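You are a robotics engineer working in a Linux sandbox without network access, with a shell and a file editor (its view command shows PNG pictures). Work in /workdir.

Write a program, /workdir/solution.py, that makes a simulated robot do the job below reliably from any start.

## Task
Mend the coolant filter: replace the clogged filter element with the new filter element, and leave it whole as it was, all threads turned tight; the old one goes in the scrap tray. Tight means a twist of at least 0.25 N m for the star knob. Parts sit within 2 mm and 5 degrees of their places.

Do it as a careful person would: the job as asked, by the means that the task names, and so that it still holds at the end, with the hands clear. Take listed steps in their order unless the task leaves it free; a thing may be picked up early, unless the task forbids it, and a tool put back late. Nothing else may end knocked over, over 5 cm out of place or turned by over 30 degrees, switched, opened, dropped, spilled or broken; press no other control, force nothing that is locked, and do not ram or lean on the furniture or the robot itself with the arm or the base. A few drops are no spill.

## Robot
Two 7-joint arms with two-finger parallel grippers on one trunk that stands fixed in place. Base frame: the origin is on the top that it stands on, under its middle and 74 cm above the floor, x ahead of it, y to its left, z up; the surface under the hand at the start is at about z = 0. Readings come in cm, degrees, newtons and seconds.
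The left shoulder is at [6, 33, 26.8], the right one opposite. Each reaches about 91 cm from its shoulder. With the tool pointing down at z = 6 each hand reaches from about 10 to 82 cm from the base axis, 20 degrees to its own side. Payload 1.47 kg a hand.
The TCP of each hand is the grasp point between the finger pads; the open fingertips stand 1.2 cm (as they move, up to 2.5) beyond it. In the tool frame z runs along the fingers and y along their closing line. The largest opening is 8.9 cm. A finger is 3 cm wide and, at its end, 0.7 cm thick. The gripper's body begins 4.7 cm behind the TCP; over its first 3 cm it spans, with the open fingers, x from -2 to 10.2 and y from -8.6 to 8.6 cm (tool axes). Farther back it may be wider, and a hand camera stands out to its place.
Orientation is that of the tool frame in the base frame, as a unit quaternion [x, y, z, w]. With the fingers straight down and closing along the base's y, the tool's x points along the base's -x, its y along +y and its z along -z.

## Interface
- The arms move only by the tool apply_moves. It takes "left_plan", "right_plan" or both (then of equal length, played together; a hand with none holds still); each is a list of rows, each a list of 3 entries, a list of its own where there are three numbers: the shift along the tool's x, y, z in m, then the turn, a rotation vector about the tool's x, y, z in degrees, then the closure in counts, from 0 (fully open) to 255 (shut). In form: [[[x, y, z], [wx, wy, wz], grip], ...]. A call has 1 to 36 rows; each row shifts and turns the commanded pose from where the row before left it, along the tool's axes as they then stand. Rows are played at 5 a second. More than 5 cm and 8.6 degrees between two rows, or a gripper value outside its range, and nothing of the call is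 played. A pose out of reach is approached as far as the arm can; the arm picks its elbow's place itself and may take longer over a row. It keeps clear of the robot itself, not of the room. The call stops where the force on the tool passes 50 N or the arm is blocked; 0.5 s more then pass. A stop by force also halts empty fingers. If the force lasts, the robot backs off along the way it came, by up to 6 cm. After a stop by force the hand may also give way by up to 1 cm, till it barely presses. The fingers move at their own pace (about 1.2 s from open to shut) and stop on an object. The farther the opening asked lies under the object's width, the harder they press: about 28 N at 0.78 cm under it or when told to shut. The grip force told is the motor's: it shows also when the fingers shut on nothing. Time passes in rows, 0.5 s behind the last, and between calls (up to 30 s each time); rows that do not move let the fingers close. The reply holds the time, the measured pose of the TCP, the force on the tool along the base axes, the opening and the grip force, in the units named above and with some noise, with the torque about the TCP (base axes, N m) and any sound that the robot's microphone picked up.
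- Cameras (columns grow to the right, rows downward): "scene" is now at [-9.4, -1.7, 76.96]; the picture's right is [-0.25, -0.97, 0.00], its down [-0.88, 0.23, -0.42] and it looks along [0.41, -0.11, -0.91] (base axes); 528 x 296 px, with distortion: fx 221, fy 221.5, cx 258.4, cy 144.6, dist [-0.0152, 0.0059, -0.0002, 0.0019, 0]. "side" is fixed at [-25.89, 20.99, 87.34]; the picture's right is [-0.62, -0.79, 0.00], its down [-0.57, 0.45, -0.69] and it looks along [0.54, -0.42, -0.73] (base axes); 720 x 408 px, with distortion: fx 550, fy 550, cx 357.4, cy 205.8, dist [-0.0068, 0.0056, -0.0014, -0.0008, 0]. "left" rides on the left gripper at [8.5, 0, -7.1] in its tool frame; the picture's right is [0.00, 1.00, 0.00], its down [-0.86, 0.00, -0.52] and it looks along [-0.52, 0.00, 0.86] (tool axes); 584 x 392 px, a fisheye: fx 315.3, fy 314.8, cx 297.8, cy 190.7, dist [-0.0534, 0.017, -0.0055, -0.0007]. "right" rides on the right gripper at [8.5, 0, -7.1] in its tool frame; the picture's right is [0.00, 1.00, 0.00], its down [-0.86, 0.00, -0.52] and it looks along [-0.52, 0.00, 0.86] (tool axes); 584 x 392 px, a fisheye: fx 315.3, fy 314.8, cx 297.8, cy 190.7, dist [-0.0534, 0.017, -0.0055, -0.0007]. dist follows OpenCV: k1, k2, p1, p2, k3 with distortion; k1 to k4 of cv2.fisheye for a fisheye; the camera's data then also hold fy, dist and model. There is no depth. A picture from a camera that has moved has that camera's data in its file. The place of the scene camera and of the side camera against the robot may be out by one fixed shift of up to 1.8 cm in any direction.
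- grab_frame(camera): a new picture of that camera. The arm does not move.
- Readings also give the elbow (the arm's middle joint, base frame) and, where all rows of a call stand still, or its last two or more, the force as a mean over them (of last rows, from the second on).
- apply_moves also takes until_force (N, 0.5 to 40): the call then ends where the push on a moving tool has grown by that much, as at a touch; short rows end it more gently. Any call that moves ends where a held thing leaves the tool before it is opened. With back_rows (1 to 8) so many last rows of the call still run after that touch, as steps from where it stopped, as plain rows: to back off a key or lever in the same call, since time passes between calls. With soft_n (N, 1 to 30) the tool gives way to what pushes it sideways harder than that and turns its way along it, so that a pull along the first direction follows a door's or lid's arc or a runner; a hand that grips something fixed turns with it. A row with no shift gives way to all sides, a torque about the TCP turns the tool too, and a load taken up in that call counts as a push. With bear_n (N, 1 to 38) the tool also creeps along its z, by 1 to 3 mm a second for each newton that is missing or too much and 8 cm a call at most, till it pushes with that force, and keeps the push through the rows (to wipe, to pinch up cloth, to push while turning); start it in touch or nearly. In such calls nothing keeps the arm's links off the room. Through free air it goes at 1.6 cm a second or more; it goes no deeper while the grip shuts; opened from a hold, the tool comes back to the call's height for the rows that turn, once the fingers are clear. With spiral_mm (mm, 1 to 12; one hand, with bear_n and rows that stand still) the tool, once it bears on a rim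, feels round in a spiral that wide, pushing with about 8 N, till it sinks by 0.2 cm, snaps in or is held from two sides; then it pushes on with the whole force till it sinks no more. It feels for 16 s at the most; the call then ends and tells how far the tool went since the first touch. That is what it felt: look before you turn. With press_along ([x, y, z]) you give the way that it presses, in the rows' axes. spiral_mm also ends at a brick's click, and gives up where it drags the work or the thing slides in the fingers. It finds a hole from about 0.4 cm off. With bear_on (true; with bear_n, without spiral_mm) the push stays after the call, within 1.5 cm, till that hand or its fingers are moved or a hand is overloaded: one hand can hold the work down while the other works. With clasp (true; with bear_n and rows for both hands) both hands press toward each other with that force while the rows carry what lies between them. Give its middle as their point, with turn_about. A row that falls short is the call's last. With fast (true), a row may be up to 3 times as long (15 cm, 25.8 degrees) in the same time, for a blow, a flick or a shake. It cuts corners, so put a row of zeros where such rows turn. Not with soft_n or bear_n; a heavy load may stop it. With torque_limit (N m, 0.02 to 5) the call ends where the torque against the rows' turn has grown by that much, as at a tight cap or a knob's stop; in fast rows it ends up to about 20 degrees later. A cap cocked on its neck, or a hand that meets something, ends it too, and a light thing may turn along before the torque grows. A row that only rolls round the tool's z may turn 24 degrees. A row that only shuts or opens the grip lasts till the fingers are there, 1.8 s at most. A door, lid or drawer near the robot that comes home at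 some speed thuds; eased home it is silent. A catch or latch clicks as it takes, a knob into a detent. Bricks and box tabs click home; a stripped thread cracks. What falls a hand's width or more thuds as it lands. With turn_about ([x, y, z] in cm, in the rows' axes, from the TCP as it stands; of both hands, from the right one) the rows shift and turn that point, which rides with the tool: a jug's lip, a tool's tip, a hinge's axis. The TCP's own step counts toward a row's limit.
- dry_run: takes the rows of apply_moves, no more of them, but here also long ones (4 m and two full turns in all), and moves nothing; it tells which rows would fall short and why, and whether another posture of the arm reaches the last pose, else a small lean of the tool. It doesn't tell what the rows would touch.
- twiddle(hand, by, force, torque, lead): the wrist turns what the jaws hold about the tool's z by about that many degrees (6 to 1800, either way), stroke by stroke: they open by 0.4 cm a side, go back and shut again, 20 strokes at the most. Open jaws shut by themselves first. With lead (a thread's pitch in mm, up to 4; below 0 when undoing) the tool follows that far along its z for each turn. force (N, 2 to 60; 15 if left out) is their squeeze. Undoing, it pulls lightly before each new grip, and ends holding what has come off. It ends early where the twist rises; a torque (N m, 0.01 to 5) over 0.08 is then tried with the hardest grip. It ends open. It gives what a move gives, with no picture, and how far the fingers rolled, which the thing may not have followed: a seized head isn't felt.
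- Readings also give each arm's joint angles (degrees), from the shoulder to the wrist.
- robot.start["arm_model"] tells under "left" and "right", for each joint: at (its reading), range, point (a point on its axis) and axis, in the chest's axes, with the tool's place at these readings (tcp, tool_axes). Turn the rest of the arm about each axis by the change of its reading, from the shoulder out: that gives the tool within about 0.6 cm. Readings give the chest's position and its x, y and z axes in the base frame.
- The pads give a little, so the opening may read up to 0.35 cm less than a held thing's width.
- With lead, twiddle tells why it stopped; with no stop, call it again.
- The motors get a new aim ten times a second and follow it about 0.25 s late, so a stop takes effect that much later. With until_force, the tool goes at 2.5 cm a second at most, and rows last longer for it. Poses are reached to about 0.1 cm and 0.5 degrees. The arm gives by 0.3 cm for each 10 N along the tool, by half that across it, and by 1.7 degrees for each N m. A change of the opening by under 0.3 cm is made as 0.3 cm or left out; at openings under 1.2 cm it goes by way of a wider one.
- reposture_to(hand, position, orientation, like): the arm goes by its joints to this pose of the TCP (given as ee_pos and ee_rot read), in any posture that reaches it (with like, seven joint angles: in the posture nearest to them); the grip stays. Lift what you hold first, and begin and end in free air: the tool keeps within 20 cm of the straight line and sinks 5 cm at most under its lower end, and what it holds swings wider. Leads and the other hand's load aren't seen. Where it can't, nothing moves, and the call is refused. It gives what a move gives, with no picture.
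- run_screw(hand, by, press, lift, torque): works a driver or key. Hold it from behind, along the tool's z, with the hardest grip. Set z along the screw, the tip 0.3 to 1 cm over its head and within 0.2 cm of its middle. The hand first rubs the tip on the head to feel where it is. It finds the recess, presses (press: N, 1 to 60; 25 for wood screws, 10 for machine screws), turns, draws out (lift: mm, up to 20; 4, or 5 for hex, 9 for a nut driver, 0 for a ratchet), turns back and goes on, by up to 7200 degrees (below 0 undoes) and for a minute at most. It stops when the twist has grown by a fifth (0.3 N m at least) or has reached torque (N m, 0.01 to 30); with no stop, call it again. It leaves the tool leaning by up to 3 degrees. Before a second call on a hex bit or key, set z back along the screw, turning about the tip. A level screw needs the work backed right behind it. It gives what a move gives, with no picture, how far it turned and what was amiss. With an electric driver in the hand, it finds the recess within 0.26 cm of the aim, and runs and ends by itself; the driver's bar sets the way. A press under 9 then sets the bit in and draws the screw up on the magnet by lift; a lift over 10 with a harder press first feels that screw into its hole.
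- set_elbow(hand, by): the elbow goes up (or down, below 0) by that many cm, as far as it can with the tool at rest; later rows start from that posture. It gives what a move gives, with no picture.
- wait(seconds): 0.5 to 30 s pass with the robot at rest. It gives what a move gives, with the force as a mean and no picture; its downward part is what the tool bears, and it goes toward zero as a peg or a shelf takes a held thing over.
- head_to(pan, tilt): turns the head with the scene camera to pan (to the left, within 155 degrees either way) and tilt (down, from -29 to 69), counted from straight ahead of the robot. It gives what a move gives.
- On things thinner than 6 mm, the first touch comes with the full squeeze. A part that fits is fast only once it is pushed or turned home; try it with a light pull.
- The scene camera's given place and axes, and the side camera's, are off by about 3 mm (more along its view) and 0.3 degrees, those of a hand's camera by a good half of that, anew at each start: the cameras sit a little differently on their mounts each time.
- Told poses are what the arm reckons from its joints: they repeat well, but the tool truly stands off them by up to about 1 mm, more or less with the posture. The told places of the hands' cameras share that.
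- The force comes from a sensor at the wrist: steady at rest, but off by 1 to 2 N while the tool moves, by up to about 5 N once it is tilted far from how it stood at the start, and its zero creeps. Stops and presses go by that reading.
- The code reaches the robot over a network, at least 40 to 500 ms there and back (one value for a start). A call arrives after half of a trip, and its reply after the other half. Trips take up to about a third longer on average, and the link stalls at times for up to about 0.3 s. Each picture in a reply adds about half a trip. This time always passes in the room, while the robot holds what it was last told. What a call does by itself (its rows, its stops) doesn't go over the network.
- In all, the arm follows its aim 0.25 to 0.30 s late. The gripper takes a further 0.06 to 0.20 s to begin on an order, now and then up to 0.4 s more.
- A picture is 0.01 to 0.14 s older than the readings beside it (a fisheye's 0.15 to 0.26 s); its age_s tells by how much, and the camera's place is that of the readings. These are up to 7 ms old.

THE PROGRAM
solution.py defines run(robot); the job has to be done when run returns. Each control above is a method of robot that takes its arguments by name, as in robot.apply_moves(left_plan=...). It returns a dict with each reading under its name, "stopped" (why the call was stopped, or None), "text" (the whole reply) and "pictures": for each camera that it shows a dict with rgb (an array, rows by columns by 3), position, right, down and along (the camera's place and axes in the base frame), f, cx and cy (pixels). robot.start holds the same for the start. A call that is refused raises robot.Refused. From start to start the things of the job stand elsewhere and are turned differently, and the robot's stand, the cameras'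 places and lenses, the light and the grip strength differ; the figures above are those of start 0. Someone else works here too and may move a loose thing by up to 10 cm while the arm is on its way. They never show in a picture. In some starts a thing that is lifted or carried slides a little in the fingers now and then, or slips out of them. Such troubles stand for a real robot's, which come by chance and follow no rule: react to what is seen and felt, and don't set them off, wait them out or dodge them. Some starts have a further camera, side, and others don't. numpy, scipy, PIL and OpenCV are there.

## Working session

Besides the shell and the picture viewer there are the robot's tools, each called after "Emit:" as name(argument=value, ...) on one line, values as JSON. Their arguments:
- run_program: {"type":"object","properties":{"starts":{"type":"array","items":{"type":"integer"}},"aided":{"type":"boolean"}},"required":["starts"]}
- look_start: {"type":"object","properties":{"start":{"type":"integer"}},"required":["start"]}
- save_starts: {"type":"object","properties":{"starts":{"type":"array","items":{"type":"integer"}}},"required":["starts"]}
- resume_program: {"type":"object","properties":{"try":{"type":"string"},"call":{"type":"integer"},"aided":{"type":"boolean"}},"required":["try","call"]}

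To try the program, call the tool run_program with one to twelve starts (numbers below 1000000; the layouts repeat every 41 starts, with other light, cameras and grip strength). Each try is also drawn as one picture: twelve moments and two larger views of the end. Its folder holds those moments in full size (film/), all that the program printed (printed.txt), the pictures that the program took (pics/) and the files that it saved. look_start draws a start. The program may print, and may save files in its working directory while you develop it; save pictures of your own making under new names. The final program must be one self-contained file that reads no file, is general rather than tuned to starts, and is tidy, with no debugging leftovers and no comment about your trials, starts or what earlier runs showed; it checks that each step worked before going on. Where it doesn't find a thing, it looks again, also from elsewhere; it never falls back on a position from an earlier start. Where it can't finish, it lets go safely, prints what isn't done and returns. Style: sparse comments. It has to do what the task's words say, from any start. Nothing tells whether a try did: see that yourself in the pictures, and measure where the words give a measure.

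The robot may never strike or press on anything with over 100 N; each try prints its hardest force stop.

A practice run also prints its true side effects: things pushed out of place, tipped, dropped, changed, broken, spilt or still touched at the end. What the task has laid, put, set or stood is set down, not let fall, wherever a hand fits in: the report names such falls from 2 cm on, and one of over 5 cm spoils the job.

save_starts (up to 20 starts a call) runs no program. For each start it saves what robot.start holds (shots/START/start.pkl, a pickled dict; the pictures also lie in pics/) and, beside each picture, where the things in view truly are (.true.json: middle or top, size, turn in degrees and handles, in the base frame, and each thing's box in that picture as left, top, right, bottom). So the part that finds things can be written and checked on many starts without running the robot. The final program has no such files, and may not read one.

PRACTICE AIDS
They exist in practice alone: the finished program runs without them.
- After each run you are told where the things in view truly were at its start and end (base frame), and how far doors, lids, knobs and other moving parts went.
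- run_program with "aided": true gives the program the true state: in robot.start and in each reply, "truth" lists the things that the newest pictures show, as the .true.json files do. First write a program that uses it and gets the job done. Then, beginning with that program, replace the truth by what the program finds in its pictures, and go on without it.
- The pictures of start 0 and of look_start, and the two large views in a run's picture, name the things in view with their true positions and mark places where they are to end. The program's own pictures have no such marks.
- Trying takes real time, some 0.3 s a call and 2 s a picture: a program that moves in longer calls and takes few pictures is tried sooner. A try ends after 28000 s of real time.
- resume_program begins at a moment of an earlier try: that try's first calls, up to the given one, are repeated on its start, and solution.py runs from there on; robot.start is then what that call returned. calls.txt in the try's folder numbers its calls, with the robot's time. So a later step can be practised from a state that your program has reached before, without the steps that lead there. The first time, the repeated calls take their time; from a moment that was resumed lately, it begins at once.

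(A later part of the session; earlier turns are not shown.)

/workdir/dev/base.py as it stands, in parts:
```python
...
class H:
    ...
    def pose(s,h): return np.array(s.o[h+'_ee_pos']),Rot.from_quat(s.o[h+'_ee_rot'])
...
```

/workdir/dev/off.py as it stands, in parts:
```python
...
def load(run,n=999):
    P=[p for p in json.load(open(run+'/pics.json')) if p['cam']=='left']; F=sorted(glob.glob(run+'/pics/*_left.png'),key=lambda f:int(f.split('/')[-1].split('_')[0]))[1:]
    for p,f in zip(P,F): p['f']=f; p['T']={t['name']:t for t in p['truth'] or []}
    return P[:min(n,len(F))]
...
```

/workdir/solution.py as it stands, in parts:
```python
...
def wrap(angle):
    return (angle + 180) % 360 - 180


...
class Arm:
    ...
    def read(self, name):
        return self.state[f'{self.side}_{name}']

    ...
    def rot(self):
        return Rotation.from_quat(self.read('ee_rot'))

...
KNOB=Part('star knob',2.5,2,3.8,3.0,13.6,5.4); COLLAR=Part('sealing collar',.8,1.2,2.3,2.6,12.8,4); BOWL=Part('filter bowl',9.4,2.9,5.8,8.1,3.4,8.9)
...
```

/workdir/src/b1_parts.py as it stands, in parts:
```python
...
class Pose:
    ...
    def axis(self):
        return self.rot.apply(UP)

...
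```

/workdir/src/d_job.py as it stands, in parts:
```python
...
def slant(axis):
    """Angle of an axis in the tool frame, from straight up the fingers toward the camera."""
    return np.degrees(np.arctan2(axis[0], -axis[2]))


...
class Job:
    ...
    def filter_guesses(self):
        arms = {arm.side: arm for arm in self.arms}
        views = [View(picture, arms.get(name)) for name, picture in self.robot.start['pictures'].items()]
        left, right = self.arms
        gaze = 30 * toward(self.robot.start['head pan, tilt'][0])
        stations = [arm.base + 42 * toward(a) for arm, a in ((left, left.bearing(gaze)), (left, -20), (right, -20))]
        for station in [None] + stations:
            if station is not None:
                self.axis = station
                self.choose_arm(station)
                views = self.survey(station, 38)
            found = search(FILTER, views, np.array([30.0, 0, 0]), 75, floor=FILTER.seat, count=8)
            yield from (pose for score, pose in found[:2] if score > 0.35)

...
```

```bash
cd /workdir; sed -i 's/for score, pose in found\[:2\] if score > 0.35)/for score, pose in found[:2] if score > 0.3)/' src/d_job.py; cat > dev/wrap.py <<'E'


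# ================================================================ dev wrapper
import json, time, sys, pickle, base64, zlib, traceback
np.set_printoptions(precision=2, suppress=True, linewidth=200)
ALL = {p.name: p for p in (KNOB, COLLAR, BOWL, RETAINER, OLD, NEW)}
class Cap(BaseException): pass
class Spy:
    def __init__(s, r):
        s.r = r; s.start = r.start; s.Refused = r.Refused; s.log = open('log.txt', 'w'); s.n = CONF.get('n0', 0); s.pics = []; s.last = r.start
        s.t0 = time.time(); s.T = {}; s.seen = set(); s.dry = 0; s.job = None; s.real = {}
    def say(s, *a):
        print(f'[{s.n} t{s.last["time"]:.0f}]', *a); print('#', *a, file=s.log); s.log.flush()
    def __getattr__(s, name):
        def f(**k):
            s.n += 1
            if time.time() - s.t0 > CONF.get('cap', 2400) or s.n > 2500: raise Cap()
            fr = sys._getframe(1); who = []
            while fr:
                if fr.f_code.co_name not in ('f', 'play', 'follow', 'run', 'step', 'w', 'real_run', '<module>') and 'self' in fr.f_locals and isinstance(fr.f_locals['self'], (Job, Arm)): who.append(fr.f_code.co_name)
                fr = fr.f_back
            who = '<'.join(who[:4]); t = time.time()
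            try: o = getattr(s.r, name)(**k)
            except s.Refused as e:
                print(s.n, who, name, 'REFUSED', e, file=s.log); raise
            s.real[name] = s.real.get(name, 0) + time.time() - t
            if name == 'grab_frame':
                s.seen = {t['name'] for t in o.get('truth') or []}; s.T.update({t['name']: t for t in o.get('truth') or []})
                j = s.job
                s.pics.append(dict(n=s.n, cam=k['camera'], label=who, truth=o.get('truth'), err=list(j.arm.camera_error), load=j.load and j.load.part.name, state={a: b for a, b in s.last.items() if a.startswith(('left_', 'right_', 'time'))})); json.dump(s.pics, open('pics.json', 'w'))
                print(s.n, who, 'PIC', file=s.log)
            elif name == 'dry_run':
                if 'fall short' in o['text']: print(s.n, who, 'dry', o['text'][:170].replace('\n', ' '), file=s.log)
            else:
                s.last = o; h = 'right' if 'right_plan' in k or k.get('hand') == 'right' else 'left'
                extra = [l for l in o['text'].split('\n') if not l.startswith(('left_', 'right_', 'time:', 'chest', 'head pan', 'left joints allow', 'right joints allow'))]
                print(s.n, who, name[:5], h[0], {a: b for a, b in k.items() if 'plan' not in a and a not in ('hand', 'like', 'orientation', 'position')} or '', 't', o['time'], o[h + '_ee_pos'], 'F', o.get(h + '_mean force', o[h + '_wrist_force']), 'Tz', o[h + '_ft_torque'][2], 'w', o[h + '_gripper_width'], o[h + '_grip_force'], 'J', [round(x) for x in o[h + '_joint angles']], ' / '.join(extra)[:260], file=s.log)
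            s.log.flush(); return o
        return f
    def err(s, part, pose):
        t = s.T.get(part.name)
        if pose is None or t is None: return f'{pose and pose.at(part.height / 2)} truth {t and (t["centre"], t["tilt"])}'
        return f'{pose.at(part.height / 2)} err {pose.at(part.height / 2) - t["centre"]} tilt {pose.tilt:.0f}/{t["tilt"]}' + ('' if part.name in s.seen else ' (unseen)')
def dump(j):
    return dict(where={p.name: (q.foot, q.rot.as_quat()) for p, q in j.where.items()}, unsure=[p.name for p in j.unsure], side=j.arm.side, err=j.arm.camera_error, closure=j.arm.closure,
                rest={k: v for k, v in vars(j).items() if k not in ('robot', 'arms', 'arm', 'where', 'unsure', 'cells', 'load')})
def undump(j, d):
    j.where = {ALL[n]: Pose(f, Rotation.from_quat(q)) for n, (f, q) in d['where'].items()}; j.unsure = {ALL[n] for n in d['unsure']}
    j.arm = next(a for a in j.arms if a.side == d['side']); j.arm.camera_error = d['err']; j.arm.closure = d['closure']; vars(j).update(d['rest'])
def after(name, fn):
    orig = getattr(Job, name)
    def w(self, *a, **k):
        o = orig(self, *a, **k); fn(self, self.robot, o, *a); return o
    setattr(Job, name, w)
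def held(j): return Pose(j.arm.pos, j.arm.rot) * j.load.pose
after('find_filter', lambda j, s, o: s.say('axis', j.axis, 'err', j.axis[:2] - s.T['filter bowl']['centre'][:2] if 'filter bowl' in s.T else '', 'cam', j.arm.camera_error[:3], np.degrees(j.arm.camera_error[3:])))
after('seek_tray', lambda j, s, o, *a: s.say('tray', j.tray, s.T.get('scrap tray', {}).get('centre')))
after('seek', lambda j, s, o, p: s.say('seek', p.name, s.err(p, j.where[p])))
after('inspect', lambda j, s, o, p, place: s.say('  inspect', p.name, place, '->', s.err(p, o)))
after('confirm', lambda j, s, o, p: s.say('  confirm', p.name, o, s.err(p, j.where[p])))
after('note_load', lambda j, s, o, p, *a: s.say('  took', p.name, 'w', j.arm.width, s.err(p, held(j)), 'seen-taken', j.load.seen.at(p.height / 2) - j.load.taken.at(p.height / 2), round(slant(j.load.seen.axis) - slant(j.load.taken.axis), 1)))
after('check_load', lambda j, s, o: s.say('  load', j.load.part.name, 'w', j.arm.width, s.err(j.load.part, held(j)), 'SLID' * (j.load.pose is not j.load.taken), 'UNSURE' * (not j.load.sure)))
_init, _steps = Job.__init__, Job.steps
def init(self, robot):
    _init(self, robot); robot.job = self
    if 'state' in CONF: undump(self, pickle.loads(zlib.decompress(base64.b64decode(CONF['state']))))
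def steps(self):
    def one(i, name, fn):
        s = self.robot; s.say(f'STEP {i} {name}  real {time.time() - s.t0:.0f}')
        if i: pickle.dump((s.n, dump(self)), open(f'ck{i}.pkl', 'wb'))
        if i >= CONF.get('stop', 99): raise Cap()
        fn()
    for i, (name, fn) in enumerate(_steps(self)):
        if i >= CONF.get('step', 0): yield name, partial(one, i, name, fn)
Job.__init__, Job.steps = init, steps
real_run = run
def run(robot):
    s = Spy(robot)
    if CONF.get('noside'): s.start = {**s.start, 'pictures': {k: v for k, v in s.start['pictures'].items() if k != 'side'}}
    try: real_run(s)
    except Cap: print('CAP reached')
    except Exception: traceback.print_exc(file=sys.stdout)
    s.say('END real', round(time.time() - s.t0), {k: round(v) for k, v in s.real.items()}, 'cpu', round(time.process_time()))
E
cat > build.py <<'E'
import sys,pickle,zlib,base64
src=''.join(open(f'src/{f}.py').read() for f in ('a_head','b1_parts','b2_vision','c_arm','d_job'))
if sys.argv[1:]!=['final']:
    conf={}; extra=''
    for a in sys.argv[1:]:
        k,v=a.split('=')
        if k=='resume':
            run,i=v.split(':'); n,d=pickle.load(open(f'runs/{run}/ck{i}.pkl','rb')); conf.update(step=int(i),n0=n,state=base64.b64encode(zlib.compress(pickle.dumps(d))).decode()); print('resume at call',n)
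        elif k=='with': extra+=open(f'dev/{v}.py').read()
        else: conf[k]=eval(v)
    src+=f'\nCONF = {conf!r}\n'+open('dev/wrap.py').read()+extra
open('solution.py','w').write(src); compile(src,'solution.py','exec')
E
python3 build.py cap=1800; python3 -m pyflakes solution.py 2>/dev/null | head
```

```text
(no output)
```

Emit:
run_program(starts=[0,2,5,14], aided=true)

```text
start 0: the program ran to its end; ended at 831 s after 567 calls; force stops 1, the hardest at 50 N; side effects: none; picture: runs/014_start0/film.png
truly, at the start (base frame, cm): new filter element middle [12.4, -24.2, 3.2], turned -130.0 degrees; filter bowl middle [14.1, -0.7, 8.1], turned -45.0 degrees; sealing collar middle [14.1, -0.7, 13.2], turned -45.0 degrees; star knob middle [14.1, -0.7, 14.8], turned -45.0 degrees; filter scrap top [30.8, -11.7, 0.4], turned 175.0 degrees; leaflet middle [45.1, 15.7, 13.3], turned -56.0 degrees; white plug middle [40.0, -34.2, 0.6], turned -45.0 degrees; red plug middle [43.9, -38.1, 0.6], turned -45.0 degrees; yellow plug middle [47.8, -42.0, 0.6], turned -45.0 degrees; white air tube middle [50.1, -23.9, 0.4]; red air tube middle [53.9, -27.8, 0.4]; yellow air tube middle [57.8, -31.7, 0.4]; scrap tray middle [30.8, -11.7, 1.5], turned 175.0 degrees; white plug middle [60.4, -13.9, 0.6], turned -45.0 degrees; red plug middle [64.3, -17.7, 0.6], turned -45.0 degrees; yellow plug middle [68.2, -21.6, 0.6], turned -45.0 degrees
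truly, at the end (base frame, cm): new filter element middle [12.4, -24.2, 3.2], turned -130.0 degrees; element retainer middle [37.0, 1.0, 1.0], turned -16.0 degrees; filter bowl middle [18.0, -12.4, 4.7], turned -44.0 degrees; sealing collar middle [12.0, -14.0, 0.4], turned -53.0 degrees; star knob middle [29.1, 4.0, 1.3], turned 3.0 degrees; clogged filter element middle [31.2, -12.2, 3.6], turned -30.0 degrees; filter scrap top [30.8, -11.8, 0.4], turned 175.0 degrees; scrap tray middle [30.8, -11.8, 1.5], turned 175.0 degrees; leaflet middle [47.5, 16.5, 13.3], turned -60.0 degrees; white air tube middle [50.1, -23.9, 0.4]; white plug middle [40.0, -34.2, 0.6], turned -45.0 degrees; white plug middle [60.4, -13.9, 0.6], turned -45.0 degrees; red air tube middle [53.9, -27.8, 0.4]; red plug middle [43.9, -38.1, 0.6], turned -45.0 degrees
t new filter element [11.38 -0.44  3.2 ] -> None truth ([12.4, -24.2, 3.2], 0)
[209 t384]   inspect new filter element [16.79 -1.17  3.2 ] -> None truth ([12.4, -24.2, 3.2], 0)
[221 t398]   inspect new filter element [-0.65 -3.04  2.2 ] -> None truth ([12.4, -24.2, 3.2], 0)
[240 t430]   inspect new filter element [3.42 0.   2.2 ] -> None truth ([12.4, -24.2, 3.2], 0)
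[265 t438]   inspect new filter element [ 12.48 -24.59   3.2 ] -> None truth ([12.4, -24.2, 3.2], 0)
[274 t458]   inspect new filter element [ 32.02 -14.56   2.2 ] -> None truth ([12.4, -24.2, 3.2], 0)
[301 t468]   inspect new filter element [  3.64 -30.55   2.2 ] -> None truth ([12.4, -24.2, 3.2], 0)
[356 t484]   inspect new filter element [ 18.78 -57.27   2.2 ] -> None truth ([12.4, -24.2, 3.2], 0)
[365 t515]   inspect new filter element [14.6  -3.81  3.2 ] -> None truth ([12.4, -24.2, 3.2], 0)
Trying again: the left arm was stopped on its way
[397 t580]   inspect new filter element [13.65  1.6   3.2 ] -> None truth ([12.4, -24.2, 3.2], 0)
[407 t605]   inspect new filter element [11.23 -0.62  3.2 ] -> None truth ([12.4, -24.2, 3.2], 0)
[416 t624]   inspect new filter element [16.66 -1.28  3.2 ] -> None truth ([12.4, -24.2, 3.2], 0)
[427 t636]   inspect new filter element [-0.39 -3.7   2.2 ] -> None truth ([12.4, -24.2, 3.2], 0)
[436 t650]   inspect new filter element [14.59 -3.54  3.6 ] -> None truth ([12.4, -24.2, 3.2], 0)
[455 t679]   inspect new filter element [ 3.38 -0.26  2.2 ] -> None truth ([12.4, -24.2, 3.2], 0)
[464 t697]   inspect new filter element [ 31.73 -14.85   2.2 ] -> None truth ([12.4, -24.2, 3.2], 0)
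[491 t707]   inspect new filter element [  3.79 -30.82   2.2 ] -> None truth ([12.4, -24.2, 3.2], 0)
[518 t738]   inspect new filter element [ 12.51 -24.22   3.2 ] -> [ 12.46 -24.29   3.2 ] err [ 0.06 -0.09  0.  ] tilt 0/0
[518 t738] seek new filter element [ 12.46 -24.29   3.2 ] err [ 0.06 -0.09  0.  ] tilt 0/0
[523 t746]   confirm new filter element True [ 12.48 -24.24   3.21] err [ 0.08 -0.04  0.01] tilt 0/0
Trying again: new filter element: the fingers met something
[548 t788]   inspect new filter element [13.6   1.85  3.2 ] -> None truth ([12.4, -24.2, 3.2], 0)
[558 t812]   inspect new filter element [11.27 -0.44  3.2 ] -> None truth ([12.4, -24.2, 3.2], 0)
[567 t831]   inspect new filter element [16.66 -1.28  3.2 ] -> None truth ([12.4, -24.2, 3.2], 0)
CAP reached
[568 t831] END real 1804 {'apply_moves': 936, 'reposture_to': 10, 'dry_run': 483, 'grab_frame': 278} cpu 99

start 2: the program ran to its end; ended at 822 s after 447 calls; force stops 6, the hardest at 62 N; side effects: none; picture: runs/014_start2/film.png
truly, at the start (base frame, cm): new filter element middle [10.6, 55.0, 3.2], turned 61.0 degrees; filter bowl middle [29.5, 49.5, 8.1], turned -90.0 degrees; sealing collar middle [29.5, 49.5, 13.2], turned -90.0 degrees; star knob middle [29.5, 49.5, 14.8], turned -90.0 degrees; filter scrap top [22.3, 27.9, 0.4], turned -123.0 degrees; red air tube middle [38.5, 2.2, 0.4]; white air tube middle [38.5, 7.7, 0.4]; yellow air tube middle [38.5, -3.3, 0.4]; white plug middle [52.9, 7.5, 0.6], turned -90.0 degrees; red plug middle [52.9, 2.0, 0.6], turned -90.0 degrees; white plug middle [24.1, 7.5, 0.6], turned -90.0 degrees; red plug middle [24.1, 2.0, 0.6], turned -90.0 degrees; yellow plug middle [52.9, -3.5, 0.6], turned -90.0 degrees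; yellow plug middle [24.1, -3.5, 0.6], turned -90.0 degrees; scrap tray middle [22.3, 27.9, 1.5], turned -123.0 degrees; tube chart middle [67.4, -19.5, 13.3], turned -90.0 degrees
truly, at the end (base frame, cm): new filter element middle [29.5, 49.5, 7.3], turned 18.0 degrees; filter bowl middle [29.5, 49.4, 8.1], turned -91.0 degrees; sealing collar middle [40.0, 59.0, 0.4], turned -86.0 degrees; star knob middle [39.9, 40.0, 1.3], turned -88.0 degrees; clogged filter element middle [24.9, 27.9, 3.6], turned -141.0 degrees; filter scrap top [22.3, 27.9, 0.4], turned -123.0 degrees; leaflet middle [70.4, 49.8, 13.3], turned -90.0 degrees
0
[206 t375]   took element retainer w 2.04 [30.16 64.21  1.  ] err [-0.04 -0.09  0.  ] tilt 0/0 seen-taken [-0.37  0.05  0.3 ] 1.2
[209 t380]   load element retainer w 2.04 [29.75 49.58 16.8 ] err [0.15 0.18 0.2 ] tilt 0/0 SLID 
[218 t402]   confirm element retainer True [29.57 49.44 10.97] err [ 0.07 -0.06 -0.03] tilt 0/0
[218 t402] STEP 8 fit the filter bowl  real 806
[222 t408]   confirm filter bowl True [43.09 49.98  4.72] err [ 0.09 -0.02  0.02] tilt 0/0
[229 t419]   took filter bowl w 5.72 [43.08 50.    4.72] err [ 0.08 -0.    0.02] tilt 0/0 seen-taken [ 0.04  0.04 -0.12] -0.5
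[232 t424]   load filter bowl w 5.72 [29.64 49.46 20.05] err [0.14 0.06 0.05] tilt 0/0 SLID 
[239 t438]   confirm filter bowl True [29.57 49.44  8.36] err [0.07 0.04 0.26] tilt 0/0
[242 t441]   confirm filter bowl True [29.57 49.44  8.35] err [0.07 0.04 0.25] tilt 0/0
[247 t450]   took filter bowl w 5.72 [29.56 49.45  8.36] err [0.06 0.05 0.26] tilt 0/0 seen-taken [ 0.04  0.05 -0.05] -0.5
Trying again: the left arm was stopped on its way
Trying again: the filter bowl slipped out
[271 t496]   inspect filter bowl [26.47 49.78  2.88] -> None truth ([29.5, 49.4, 8.1], 0)
[281 t518]   inspect filter bowl [56.28 41.58  4.7 ] -> None truth ([29.5, 49.4, 8.1], 0)
[299 t553]   inspect filter bowl [64.2  39.34  2.88] -> None truth ([29.5, 49.4, 8.1], 0)
[317 t586]   inspect filter bowl [31.93 47.51  2.88] -> None truth ([29.5, 49.4, 8.1], 0)
Trying again: the left arm was stopped on its way
[349 t643]   inspect filter bowl [26.47 49.84  2.88] -> None truth ([29.5, 49.4, 8.1], 0)
Trying again: the left arm was stopped on its way
[372 t685]   inspect filter bowl [26.33 49.93  2.88] -> None truth ([29.5, 49.4, 8.1], 0)
Trying again: the left arm was stopped on its way
[395 t727]   inspect filter bowl [26.33 49.93  2.88] -> None truth ([29.5, 49.4, 8.1], 0)
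Trying again: the left arm was stopped on its way
[418 t768]   inspect filter bowl [26.33 49.78  2.88] -> None truth ([29.5, 49.4, 8.1], 0)
Trying again: the left arm was stopped on its way
[441 t810]   inspect filter bowl [26.27 49.84  2.88] -> None truth ([29.5, 49.4, 8.1], 0)
Trying again: the left arm was stopped on its way
Stopped: the filter bowl could not be brought to its place
Not done: fit the filter bowl; fit the sealing collar; fit the star knob; check that the clogged element is in the tray
[447 t822] END real 1499 {'apply_moves': 1031, 'reposture_to': 11, 'dry_run': 123, 'grab_frame': 262, 'set_elbow': 3, 'wait': 2} cpu 68

start 5: the program ran to its end; ended at 563 s after 356 calls; force stops 0; side effects: none; picture: runs/014_start5/film.png
truly, at the start (base frame, cm): new filter element middle [23.4, -12.6, 3.2], turned -51.0 degrees; filter bowl middle [14.5, -10.5, 8.1], turned -90.0 degrees; sealing collar middle [14.5, -10.5, 13.2], turned -90.0 degrees; star knob middle [14.5, -10.5, 14.8], turned -90.0 degrees; filter scrap top [24.4, -28.6, 0.4], turned -96.0 degrees; leaflet middle [48.3, -28.5, 13.3], turned -94.0 degrees; scrap tray middle [24.4, -28.6, 1.5], turned -96.0 degrees; white plug middle [37.9, -52.5, 0.6], turned -90.0 degrees; white air tube middle [23.5, -52.3, 0.4]; red plug middle [37.9, -58.0, 0.6], turned -90.0 degrees; red air tube middle [23.5, -57.8, 0.4]
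truly, at the end (base frame, cm): new filter element middle [14.5, -10.5, 7.3], turned -62.0 degrees; filter bowl middle [14.5, -10.5, 8.1], turned -91.0 degrees; sealing collar middle [14.6, -10.5, 13.2], turned -102.0 degrees; star knob middle [14.5, -10.5, 14.8], turned 46.0 degrees; clogged filter element middle [24.5, -29.0, 3.6], turned -86.0 degrees; filter scrap top [24.4, -28.7, 0.4], turned -96.0 degrees; scrap tray middle [24.4, -28.7, 1.5], turned -96.0 degrees; leaflet middle [50.5, -28.8, 13.3], turned -99.0 degrees; white air tube middle [23.5, -52.3, 0.4]; white plug middle [9.1, -52.5, 0.6], turned -90.0 degrees; white plug middle [37.9, -52.5, 0.6], turned -90.0 degrees; red air tube middle [23.5, -57.8, 0.4]
t retainer w 2.17 [ 14.53 -10.71  16.73] err [ 0.03 -0.21  0.13] tilt 0/0 SLID 
[211 t319]   confirm element retainer True [ 14.49 -10.46  10.92] err [-0.01  0.14 -0.08] tilt 0/0
[211 t319] STEP 8 fit the filter bowl  real 693
[215 t324]   confirm filter bowl True [35.13  0.88  4.71] err [ 0.03 -0.02  0.01] tilt 0/0
[222 t334]   took filter bowl w 5.67 [35.12  0.88  4.71] err [ 0.02 -0.02  0.01] tilt 0/0 seen-taken [ 0.06 -0.04 -0.14] 0.2
[226 t339]   load filter bowl w 5.67 [ 14.52 -10.57  20.23] err [ 0.02 -0.07  0.03] tilt 0/0  
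[233 t352]   confirm filter bowl True [ 14.49 -10.46   8.36] err [-0.01  0.04  0.26] tilt 0/0
[237 t354]   confirm filter bowl True [ 14.49 -10.46   8.36] err [-0.01  0.04  0.26] tilt 0/0
[244 t364]   took filter bowl w 5.67 [ 14.5  -10.45   8.36] err [0.   0.05 0.26] tilt 0/0 seen-taken [ 0.12 -0.01 -0.12] 0.8
[248 t369]   load filter bowl w 5.67 [ 14.49 -10.43  20.34] err [-0.01 -0.03  0.24] tilt 0/0  
[255 t382]   confirm filter bowl True [ 14.49 -10.46   8.34] err [-0.01  0.04  0.24] tilt 0/0
[255 t382] STEP 9 fit the sealing collar  real 816
[259 t386]   confirm sealing collar False [33.08 -8.03  0.4 ] err [-8.12 -4.03  0.  ] tilt 0/0
[278 t417]   inspect sealing collar [41.26 -3.97  0.4 ] -> [41.23 -3.98  0.37] err [ 0.03  0.02 -0.03] tilt 0/0
[278 t417] seek sealing collar [41.23 -3.98  0.37] err [ 0.03  0.02 -0.03] tilt 0/0
[282 t426]   confirm sealing collar True [41.23 -3.96  0.37] err [ 0.03  0.04 -0.03] tilt 0/0
[289 t435]   took sealing collar w 2.2 [41.17 -4.02  0.37] err [-0.03 -0.02 -0.03] tilt 0/0 seen-taken [-0.13 -0.05  0.11] 1.9
[293 t441]   load sealing collar w 2.2 [ 14.56 -10.47  15.81] err [-0.04  0.03 -0.09] tilt 0/0 SLID 
[300 t449]   confirm sealing collar True [ 14.49 -10.46  13.18] err [-0.01  0.04 -0.02] tilt 0/0
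[300 t449] STEP 10 fit the star knob  real 932
[304 t453]   confirm star knob True [24.99 -1.03  1.24] err [-0.01  0.07 -0.06] tilt 0/0
[311 t462]   took star knob w 3.88 [25.07 -0.99  1.25] err [-0.03  0.01 -0.05] tilt 1/0 seen-taken [-0.16  0.    0.12] -0.2
[315 t471]   load star knob w 3.88 [ 14.53 -10.41  16.92] err [-0.07 -0.01  0.02] tilt 0/1  
[351 t557]   confirm star knob True [ 14.49 -10.46  14.81] err [-0.01  0.04  0.01] tilt 0/0
[351 t557] STEP 11 check that the clogged element is in the tray  real 1094
The filter has its new element, and the knob is tight.
[356 t563] END real 1103 {'apply_moves': 892, 'reposture_to': 8, 'dry_run': 24, 'grab_frame': 141, 'set_elbow': 15} cpu 25

start 14: the program ran to its end; ended at 563 s after 338 calls; force stops 0; side effects: none; picture: runs/014_start14/film.png
truly, at the start (base frame, cm): new filter element middle [28.1, -19.1, 3.2], turned -91.0 degrees; filter bowl middle [14.1, -0.7, 8.1], turned -45.0 degrees; sealing collar middle [14.1, -0.7, 13.2], turned -45.0 degrees; star knob middle [14.1, -0.7, 14.8], turned -45.0 degrees; filter scrap top [27.5, 6.1, 0.4], turned -36.0 degrees; leaflet middle [46.8, 19.1, 13.3], turned -50.0 degrees; scrap tray middle [27.5, 6.1, 1.5], turned -36.0 degrees; white plug middle [40.0, -34.2, 0.6], turned -45.0 degrees; white air tube middle [50.1, -23.9, 0.4]; red plug middle [43.9, -38.1, 0.6], turned -45.0 degrees; red air tube middle [54.0, -27.8, 0.4]; yellow plug middle [47.8, -42.0, 0.6], turned -45.0 degrees; white plug middle [60.4, -13.8, 0.6], turned -45.0 degrees; yellow air tube middle [57.8, -31.7, 0.4]
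truly, at the end (base frame, cm): new filter element middle [14.1, -0.7, 7.3], turned -97.0 degrees; filter bowl middle [14.2, -0.8, 8.1], turned -43.0 degrees; sealing collar middle [14.2, -0.6, 13.2], turned -54.0 degrees; star knob middle [14.1, -0.7, 14.8], turned -129.0 degrees; clogged filter element middle [28.2, 6.3, 3.6], turned -19.0 degrees; filter scrap top [27.6, 6.0, 0.4], turned -36.0 degrees; scrap tray middle [27.6, 6.0, 1.5], turned -36.0 degrees; leaflet middle [46.8, 19.1, 13.3], turned -50.0 degrees
07] tilt 0/0
[192 t306] STEP 7 fit the element retainer  real 635
[196 t311]   confirm element retainer True [ 19.98 -21.     1.  ] err [0.08 0.   0.  ] tilt 0/0
[203 t320]   took element retainer w 2.12 [ 19.94 -21.01   1.  ] err [ 0.04 -0.01  0.  ] tilt 0/0 seen-taken [-0.51 -0.01  0.36] 1.5
[206 t325]   load element retainer w 2.12 [14.29 -0.91 16.65] err [ 0.09 -0.31  0.25] tilt 0/0 SLID 
[215 t347]   confirm element retainer True [14.18 -0.7  11.09] err [0.08 0.   0.09] tilt 0/0
[215 t347] STEP 8 fit the filter bowl  real 735
[219 t352]   confirm filter bowl True [35.06 -8.98  4.71] err [0.06 0.02 0.01] tilt 0/0
[226 t362]   took filter bowl w 5.71 [35.09 -8.96  4.71] err [-0.01 -0.06  0.01] tilt 0/0 seen-taken [ 0.04 -0.02 -0.09] -0.1
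[229 t366]   load filter bowl w 5.71 [14.23 -0.78 20.25] err [ 0.03  0.02 -0.05] tilt 0/0  
[236 t379]   confirm filter bowl True [14.18 -0.7   8.4 ] err [-0.02  0.    0.3 ] tilt 0/0
[239 t381]   confirm filter bowl True [14.18 -0.7   8.42] err [-0.02  0.    0.32] tilt 0/0
[246 t391]   took filter bowl w 5.71 [14.19 -0.7   8.4 ] err [-0.01  0.    0.3 ] tilt 0/0 seen-taken [ 0.2  -0.01 -0.18] 2.0
[249 t395]   load filter bowl w 5.71 [14.16 -0.72 20.29] err [ 0.06 -0.02  0.29] tilt 0/1  
[256 t408]   confirm filter bowl True [14.18 -0.7   8.35] err [-0.02  0.1   0.25] tilt 0/0
[256 t408] STEP 9 fit the sealing collar  real 848
[260 t412]   confirm sealing collar True [ 25.1  -10.09   0.41] err [-0.    0.01  0.01] tilt 0/0
[267 t422]   took sealing collar w 2.28 [ 25.01 -10.12   0.41] err [ 0.01 -0.02  0.01] tilt 0/0 seen-taken [-0.11 -0.07  0.04] 2.4
[270 t426]   load sealing collar w 2.28 [14.2  -0.71 15.92] err [ 0.   -0.11  0.02] tilt 0/0  
[277 t434]   confirm sealing collar True [14.18 -0.7  13.32] err [-0.02 -0.1   0.12] tilt 0/0
[277 t434] STEP 10 fit the star knob  real 896
[281 t438]   confirm star knob True [ 14.13 -15.15   1.25] err [ 0.03  0.05 -0.05] tilt 0/0
[288 t448]   took star knob w 3.88 [ 14.03 -15.14   1.25] err [ 0.03  0.06 -0.05] tilt 0/0 seen-taken [-0.12 -0.    0.08] -0.2
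[292 t458]   load star knob w 3.88 [14.11 -0.76 16.8 ] err [-0.09 -0.16 -0.1 ] tilt 0/0 SLID 
[333 t558]   confirm star knob True [14.18 -0.7  14.84] err [0.08 0.   0.04] tilt 0/0
[333 t558] STEP 11 check that the clogged element is in the tray  real 1079
The filter has its new element, and the knob is tight.
[338 t563] END real 1087 {'apply_moves': 902, 'reposture_to': 9, 'dry_run': 21, 'grab_frame': 135, 'set_elbow': 2} cpu 21
```

```bash
cd /workdir; head -60 runs/014_start0/printed.txt | cut -c1-190; grep -n "stopped\|STOP" runs/014_start0/log.txt | grep -v "as much as was asked" | cut -c1-330 | head
```

```text
[0 t0] STEP 0 find the filter, the tray and the new element  real 0
[22 t37] axis [14.21 -0.72  0.  ] err [ 0.11 -0.02] cam [ 0.18 -0.16  0.12] [-0.28 -0.02 -0.04]
[22 t37] tray [ 31.21 -12.22   0.4 ] [30.8, -11.7, 1.5]
[22 t37] STEP 1 take off the star knob  real 75
[26 t44]   confirm star knob True [14.21 -0.72 14.89] err [ 0.11 -0.02  0.09] tilt 0/0
[33 t55]   took star knob w 3.82 [14.2  -0.74 14.85] err [ 0.1  -0.04  0.05] tilt 0/0 seen-taken [-0.07 -0.   -0.02] -0.8
[76 t158]   took star knob w 3.82 [14.3  -0.79 16.01] err [ 0.   -0.09  0.11] tilt 0/0 seen-taken [-0.13 -0.    0.19] -0.8
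[80 t166]   load star knob w 3.82 [28.99  3.94  8.15] err [-0.01 -0.06  0.15] tilt 0/0  
[85 t174]   confirm star knob True [29.1   4.01  1.25] err [-0.    0.01 -0.05] tilt 0/0
[85 t174] STEP 2 take off the sealing collar  real 351
[89 t179]   confirm sealing collar True [14.21 -0.72 13.26] err [ 0.11 -0.02  0.06] tilt 0/0
[96 t190]   took sealing collar w 2.3 [14.2  -0.72 13.2 ] err [ 0.1  -0.02 -0.  ] tilt 0/0 seen-taken [-0.05 -0.04 -0.01] 3.9
[100 t196]   load sealing collar w 2.3 [ 11.96 -13.97   7.39] err [ 0.06 -0.07 -0.01] tilt 0/0  
[105 t204]   confirm sealing collar True [ 12.06 -14.06   0.41] err [ 0.06 -0.06  0.01] tilt 0/0
[105 t204] STEP 3 take off the filter bowl  real 418
[109 t209]   confirm filter bowl True [14.21 -0.72  8.42] err [ 0.11 -0.02  0.32] tilt 0/0
[116 t221]   took filter bowl w 5.73 [14.19 -0.72  8.42] err [-0.01 -0.02  0.32] tilt 0/0 seen-taken [ 0.25 -0.03 -0.16] 1.1
[120 t228]   load filter bowl w 5.73 [ 18.02 -11.98  11.72] err [0.02 0.02 0.32] tilt 0/0  
[125 t235]   confirm filter bowl True [ 17.99 -12.18   4.71] err [ 0.09 -0.08  0.01] tilt 0/0
[125 t235] STEP 4 take off the element retainer  real 483
[129 t240]   confirm element retainer True [14.21 -0.72 11.06] err [ 0.11 -0.02  0.06] tilt 0/0
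[134 t248]   took element retainer w 2.11 [14.2  -0.72 11.  ] err [ 0.   -0.02 -0.  ] tilt 0/0 seen-taken [-0.06  0.   -0.02] -0.4
[138 t255]   load element retainer w 2.11 [37.    1.06  7.97] err [ 0.   -0.04 -0.03] tilt 0/0  
[143 t262]   confirm element retainer True [37.04  1.04  1.  ] err [0.04 0.04 0.  ] tilt 0/0
[143 t262] STEP 5 put the clogged element in the tray  real 539
[147 t268]   confirm clogged filter element True [14.21 -0.72  7.3 ] err [ 0.01 -0.02 -0.  ] tilt 0/0
[152 t278]   took clogged filter element w 4.37 [14.18 -0.73  7.3 ] err [-0.02 -0.03  0.  ] tilt 0/0 seen-taken [ 0.02 -0.06 -0.12] 1.2
[156 t285]   load clogged filter element w 4.37 [ 31.18 -12.27  10.6 ] err [-0.02 -0.07  0.  ] tilt 0/0  
[161 t293]   confirm clogged filter element True [ 31.26 -12.17   3.61] err [0.06 0.03 0.01] tilt 0/0
[161 t293] STEP 6 fit the new filter element  real 605
[165 t298]   confirm new filter element True [ 12.49 -24.27   3.21] err [ 0.09 -0.07  0.01] tilt 0/0
Trying again: new filter element: the fingers met something
[190 t341]   inspect new filter element [13.6   1.98  3.2 ] -> None truth ([12.4, -24.2, 3.2], 0)
[200 t365]   inspect new filter element [11.38 -0.44  3.2 ] -> None truth ([12.4, -24.2, 3.2], 0)
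[209 t384]   inspect new filter element [16.79 -1.17  3.2 ] -> None truth ([12.4, -24.2, 3.2], 0)
[221 t398]   inspect new filter element [-0.65 -3.04  2.2 ] -> None truth ([12.4, -24.2, 3.2], 0)
[240 t430]   inspect new filter element [3.42 0.   2.2 ] -> None truth ([12.4, -24.2, 3.2], 0)
[265 t438]   inspect new filter element [ 12.48 -24.59   3.2 ] -> None truth ([12.4, -24.2, 3.2], 0)
[274 t458]   inspect new filter element [ 32.02 -14.56   2.2 ] -> None truth ([12.4, -24.2, 3.2], 0)
[301 t468]   inspect new filter element [  3.64 -30.55   2.2 ] -> None truth ([12.4, -24.2, 3.2], 0)
[356 t484]   inspect new filter element [ 18.78 -57.27   2.2 ] -> None truth ([12.4, -24.2, 3.2], 0)
[365 t515]   inspect new filter element [14.6  -3.81  3.2 ] -> None truth ([12.4, -24.2, 3.2], 0)
Trying again: the left arm was stopped on its way
[397 t580]   inspect new filter element [13.65  1.6   3.2 ] -> None truth ([12.4, -24.2, 3.2], 0)
[407 t605]   inspect new filter element [11.23 -0.62  3.2 ] -> None truth ([12.4, -24.2, 3.2], 0)
[416 t624]   inspect new filter element [16.66 -1.28  3.2 ] -> None truth ([12.4, -24.2, 3.2], 0)
[427 t636]   inspect new filter element [-0.39 -3.7   2.2 ] -> None truth ([12.4, -24.2, 3.2], 0)
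[436 t650]   inspect new filter element [14.59 -3.54  3.6 ] -> None truth ([12.4, -24.2, 3.2], 0)
[455 t679]   inspect new filter element [ 3.38 -0.26  2.2 ] -> None truth ([12.4, -24.2, 3.2], 0)
[464 t697]   inspect new filter element [ 31.73 -14.85   2.2 ] -> None truth ([12.4, -24.2, 3.2], 0)
[491 t707]   inspect new filter element [  3.79 -30.82   2.2 ] -> None truth ([12.4, -24.2, 3.2], 0)
[518 t738]   inspect new filter element [ 12.51 -24.22   3.2 ] -> [ 12.46 -24.29   3.2 ] err [ 0.06 -0.09  0.  ] tilt 0/0
[518 t738] seek new filter element [ 12.46 -24.29   3.2 ] err [ 0.06 -0.09  0.  ] tilt 0/0
[523 t746]   confirm new filter element True [ 12.48 -24.24   3.21] err [ 0.08 -0.04  0.01] tilt 0/0
Trying again: new filter element: the fingers met something
[548 t788]   inspect new filter element [13.6   1.85  3.2 ] -> None truth ([12.4, -24.2, 3.2], 0)
[558 t812]   inspect new filter element [11.27 -0.44  3.2 ] -> None truth ([12.4, -24.2, 3.2], 0)
[567 t831]   inspect new filter element [16.66 -1.28  3.2 ] -> None truth ([12.4, -24.2, 3.2], 0)
CAP reached
[568 t831] END real 1804 {'apply_moves': 936, 'reposture_to': 10, 'dry_run': 483, 'grab_frame': 278} cpu 99
367:376 travel<inspect<seek<one apply l  t 539.8 [36.9, 36.07, 23.21] F [-4.1, -2.8, 2.8] Tz 0.02 w 8.93 0.0 J [-52, -43, 39, 145, 26, 72, 100] stops so far: 1, the hardest at 50 N / stopped in row 16 (left hand): the force on the tool passed its limit at 50 N (the readings are from after the stop); the commanded pose is now the
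```

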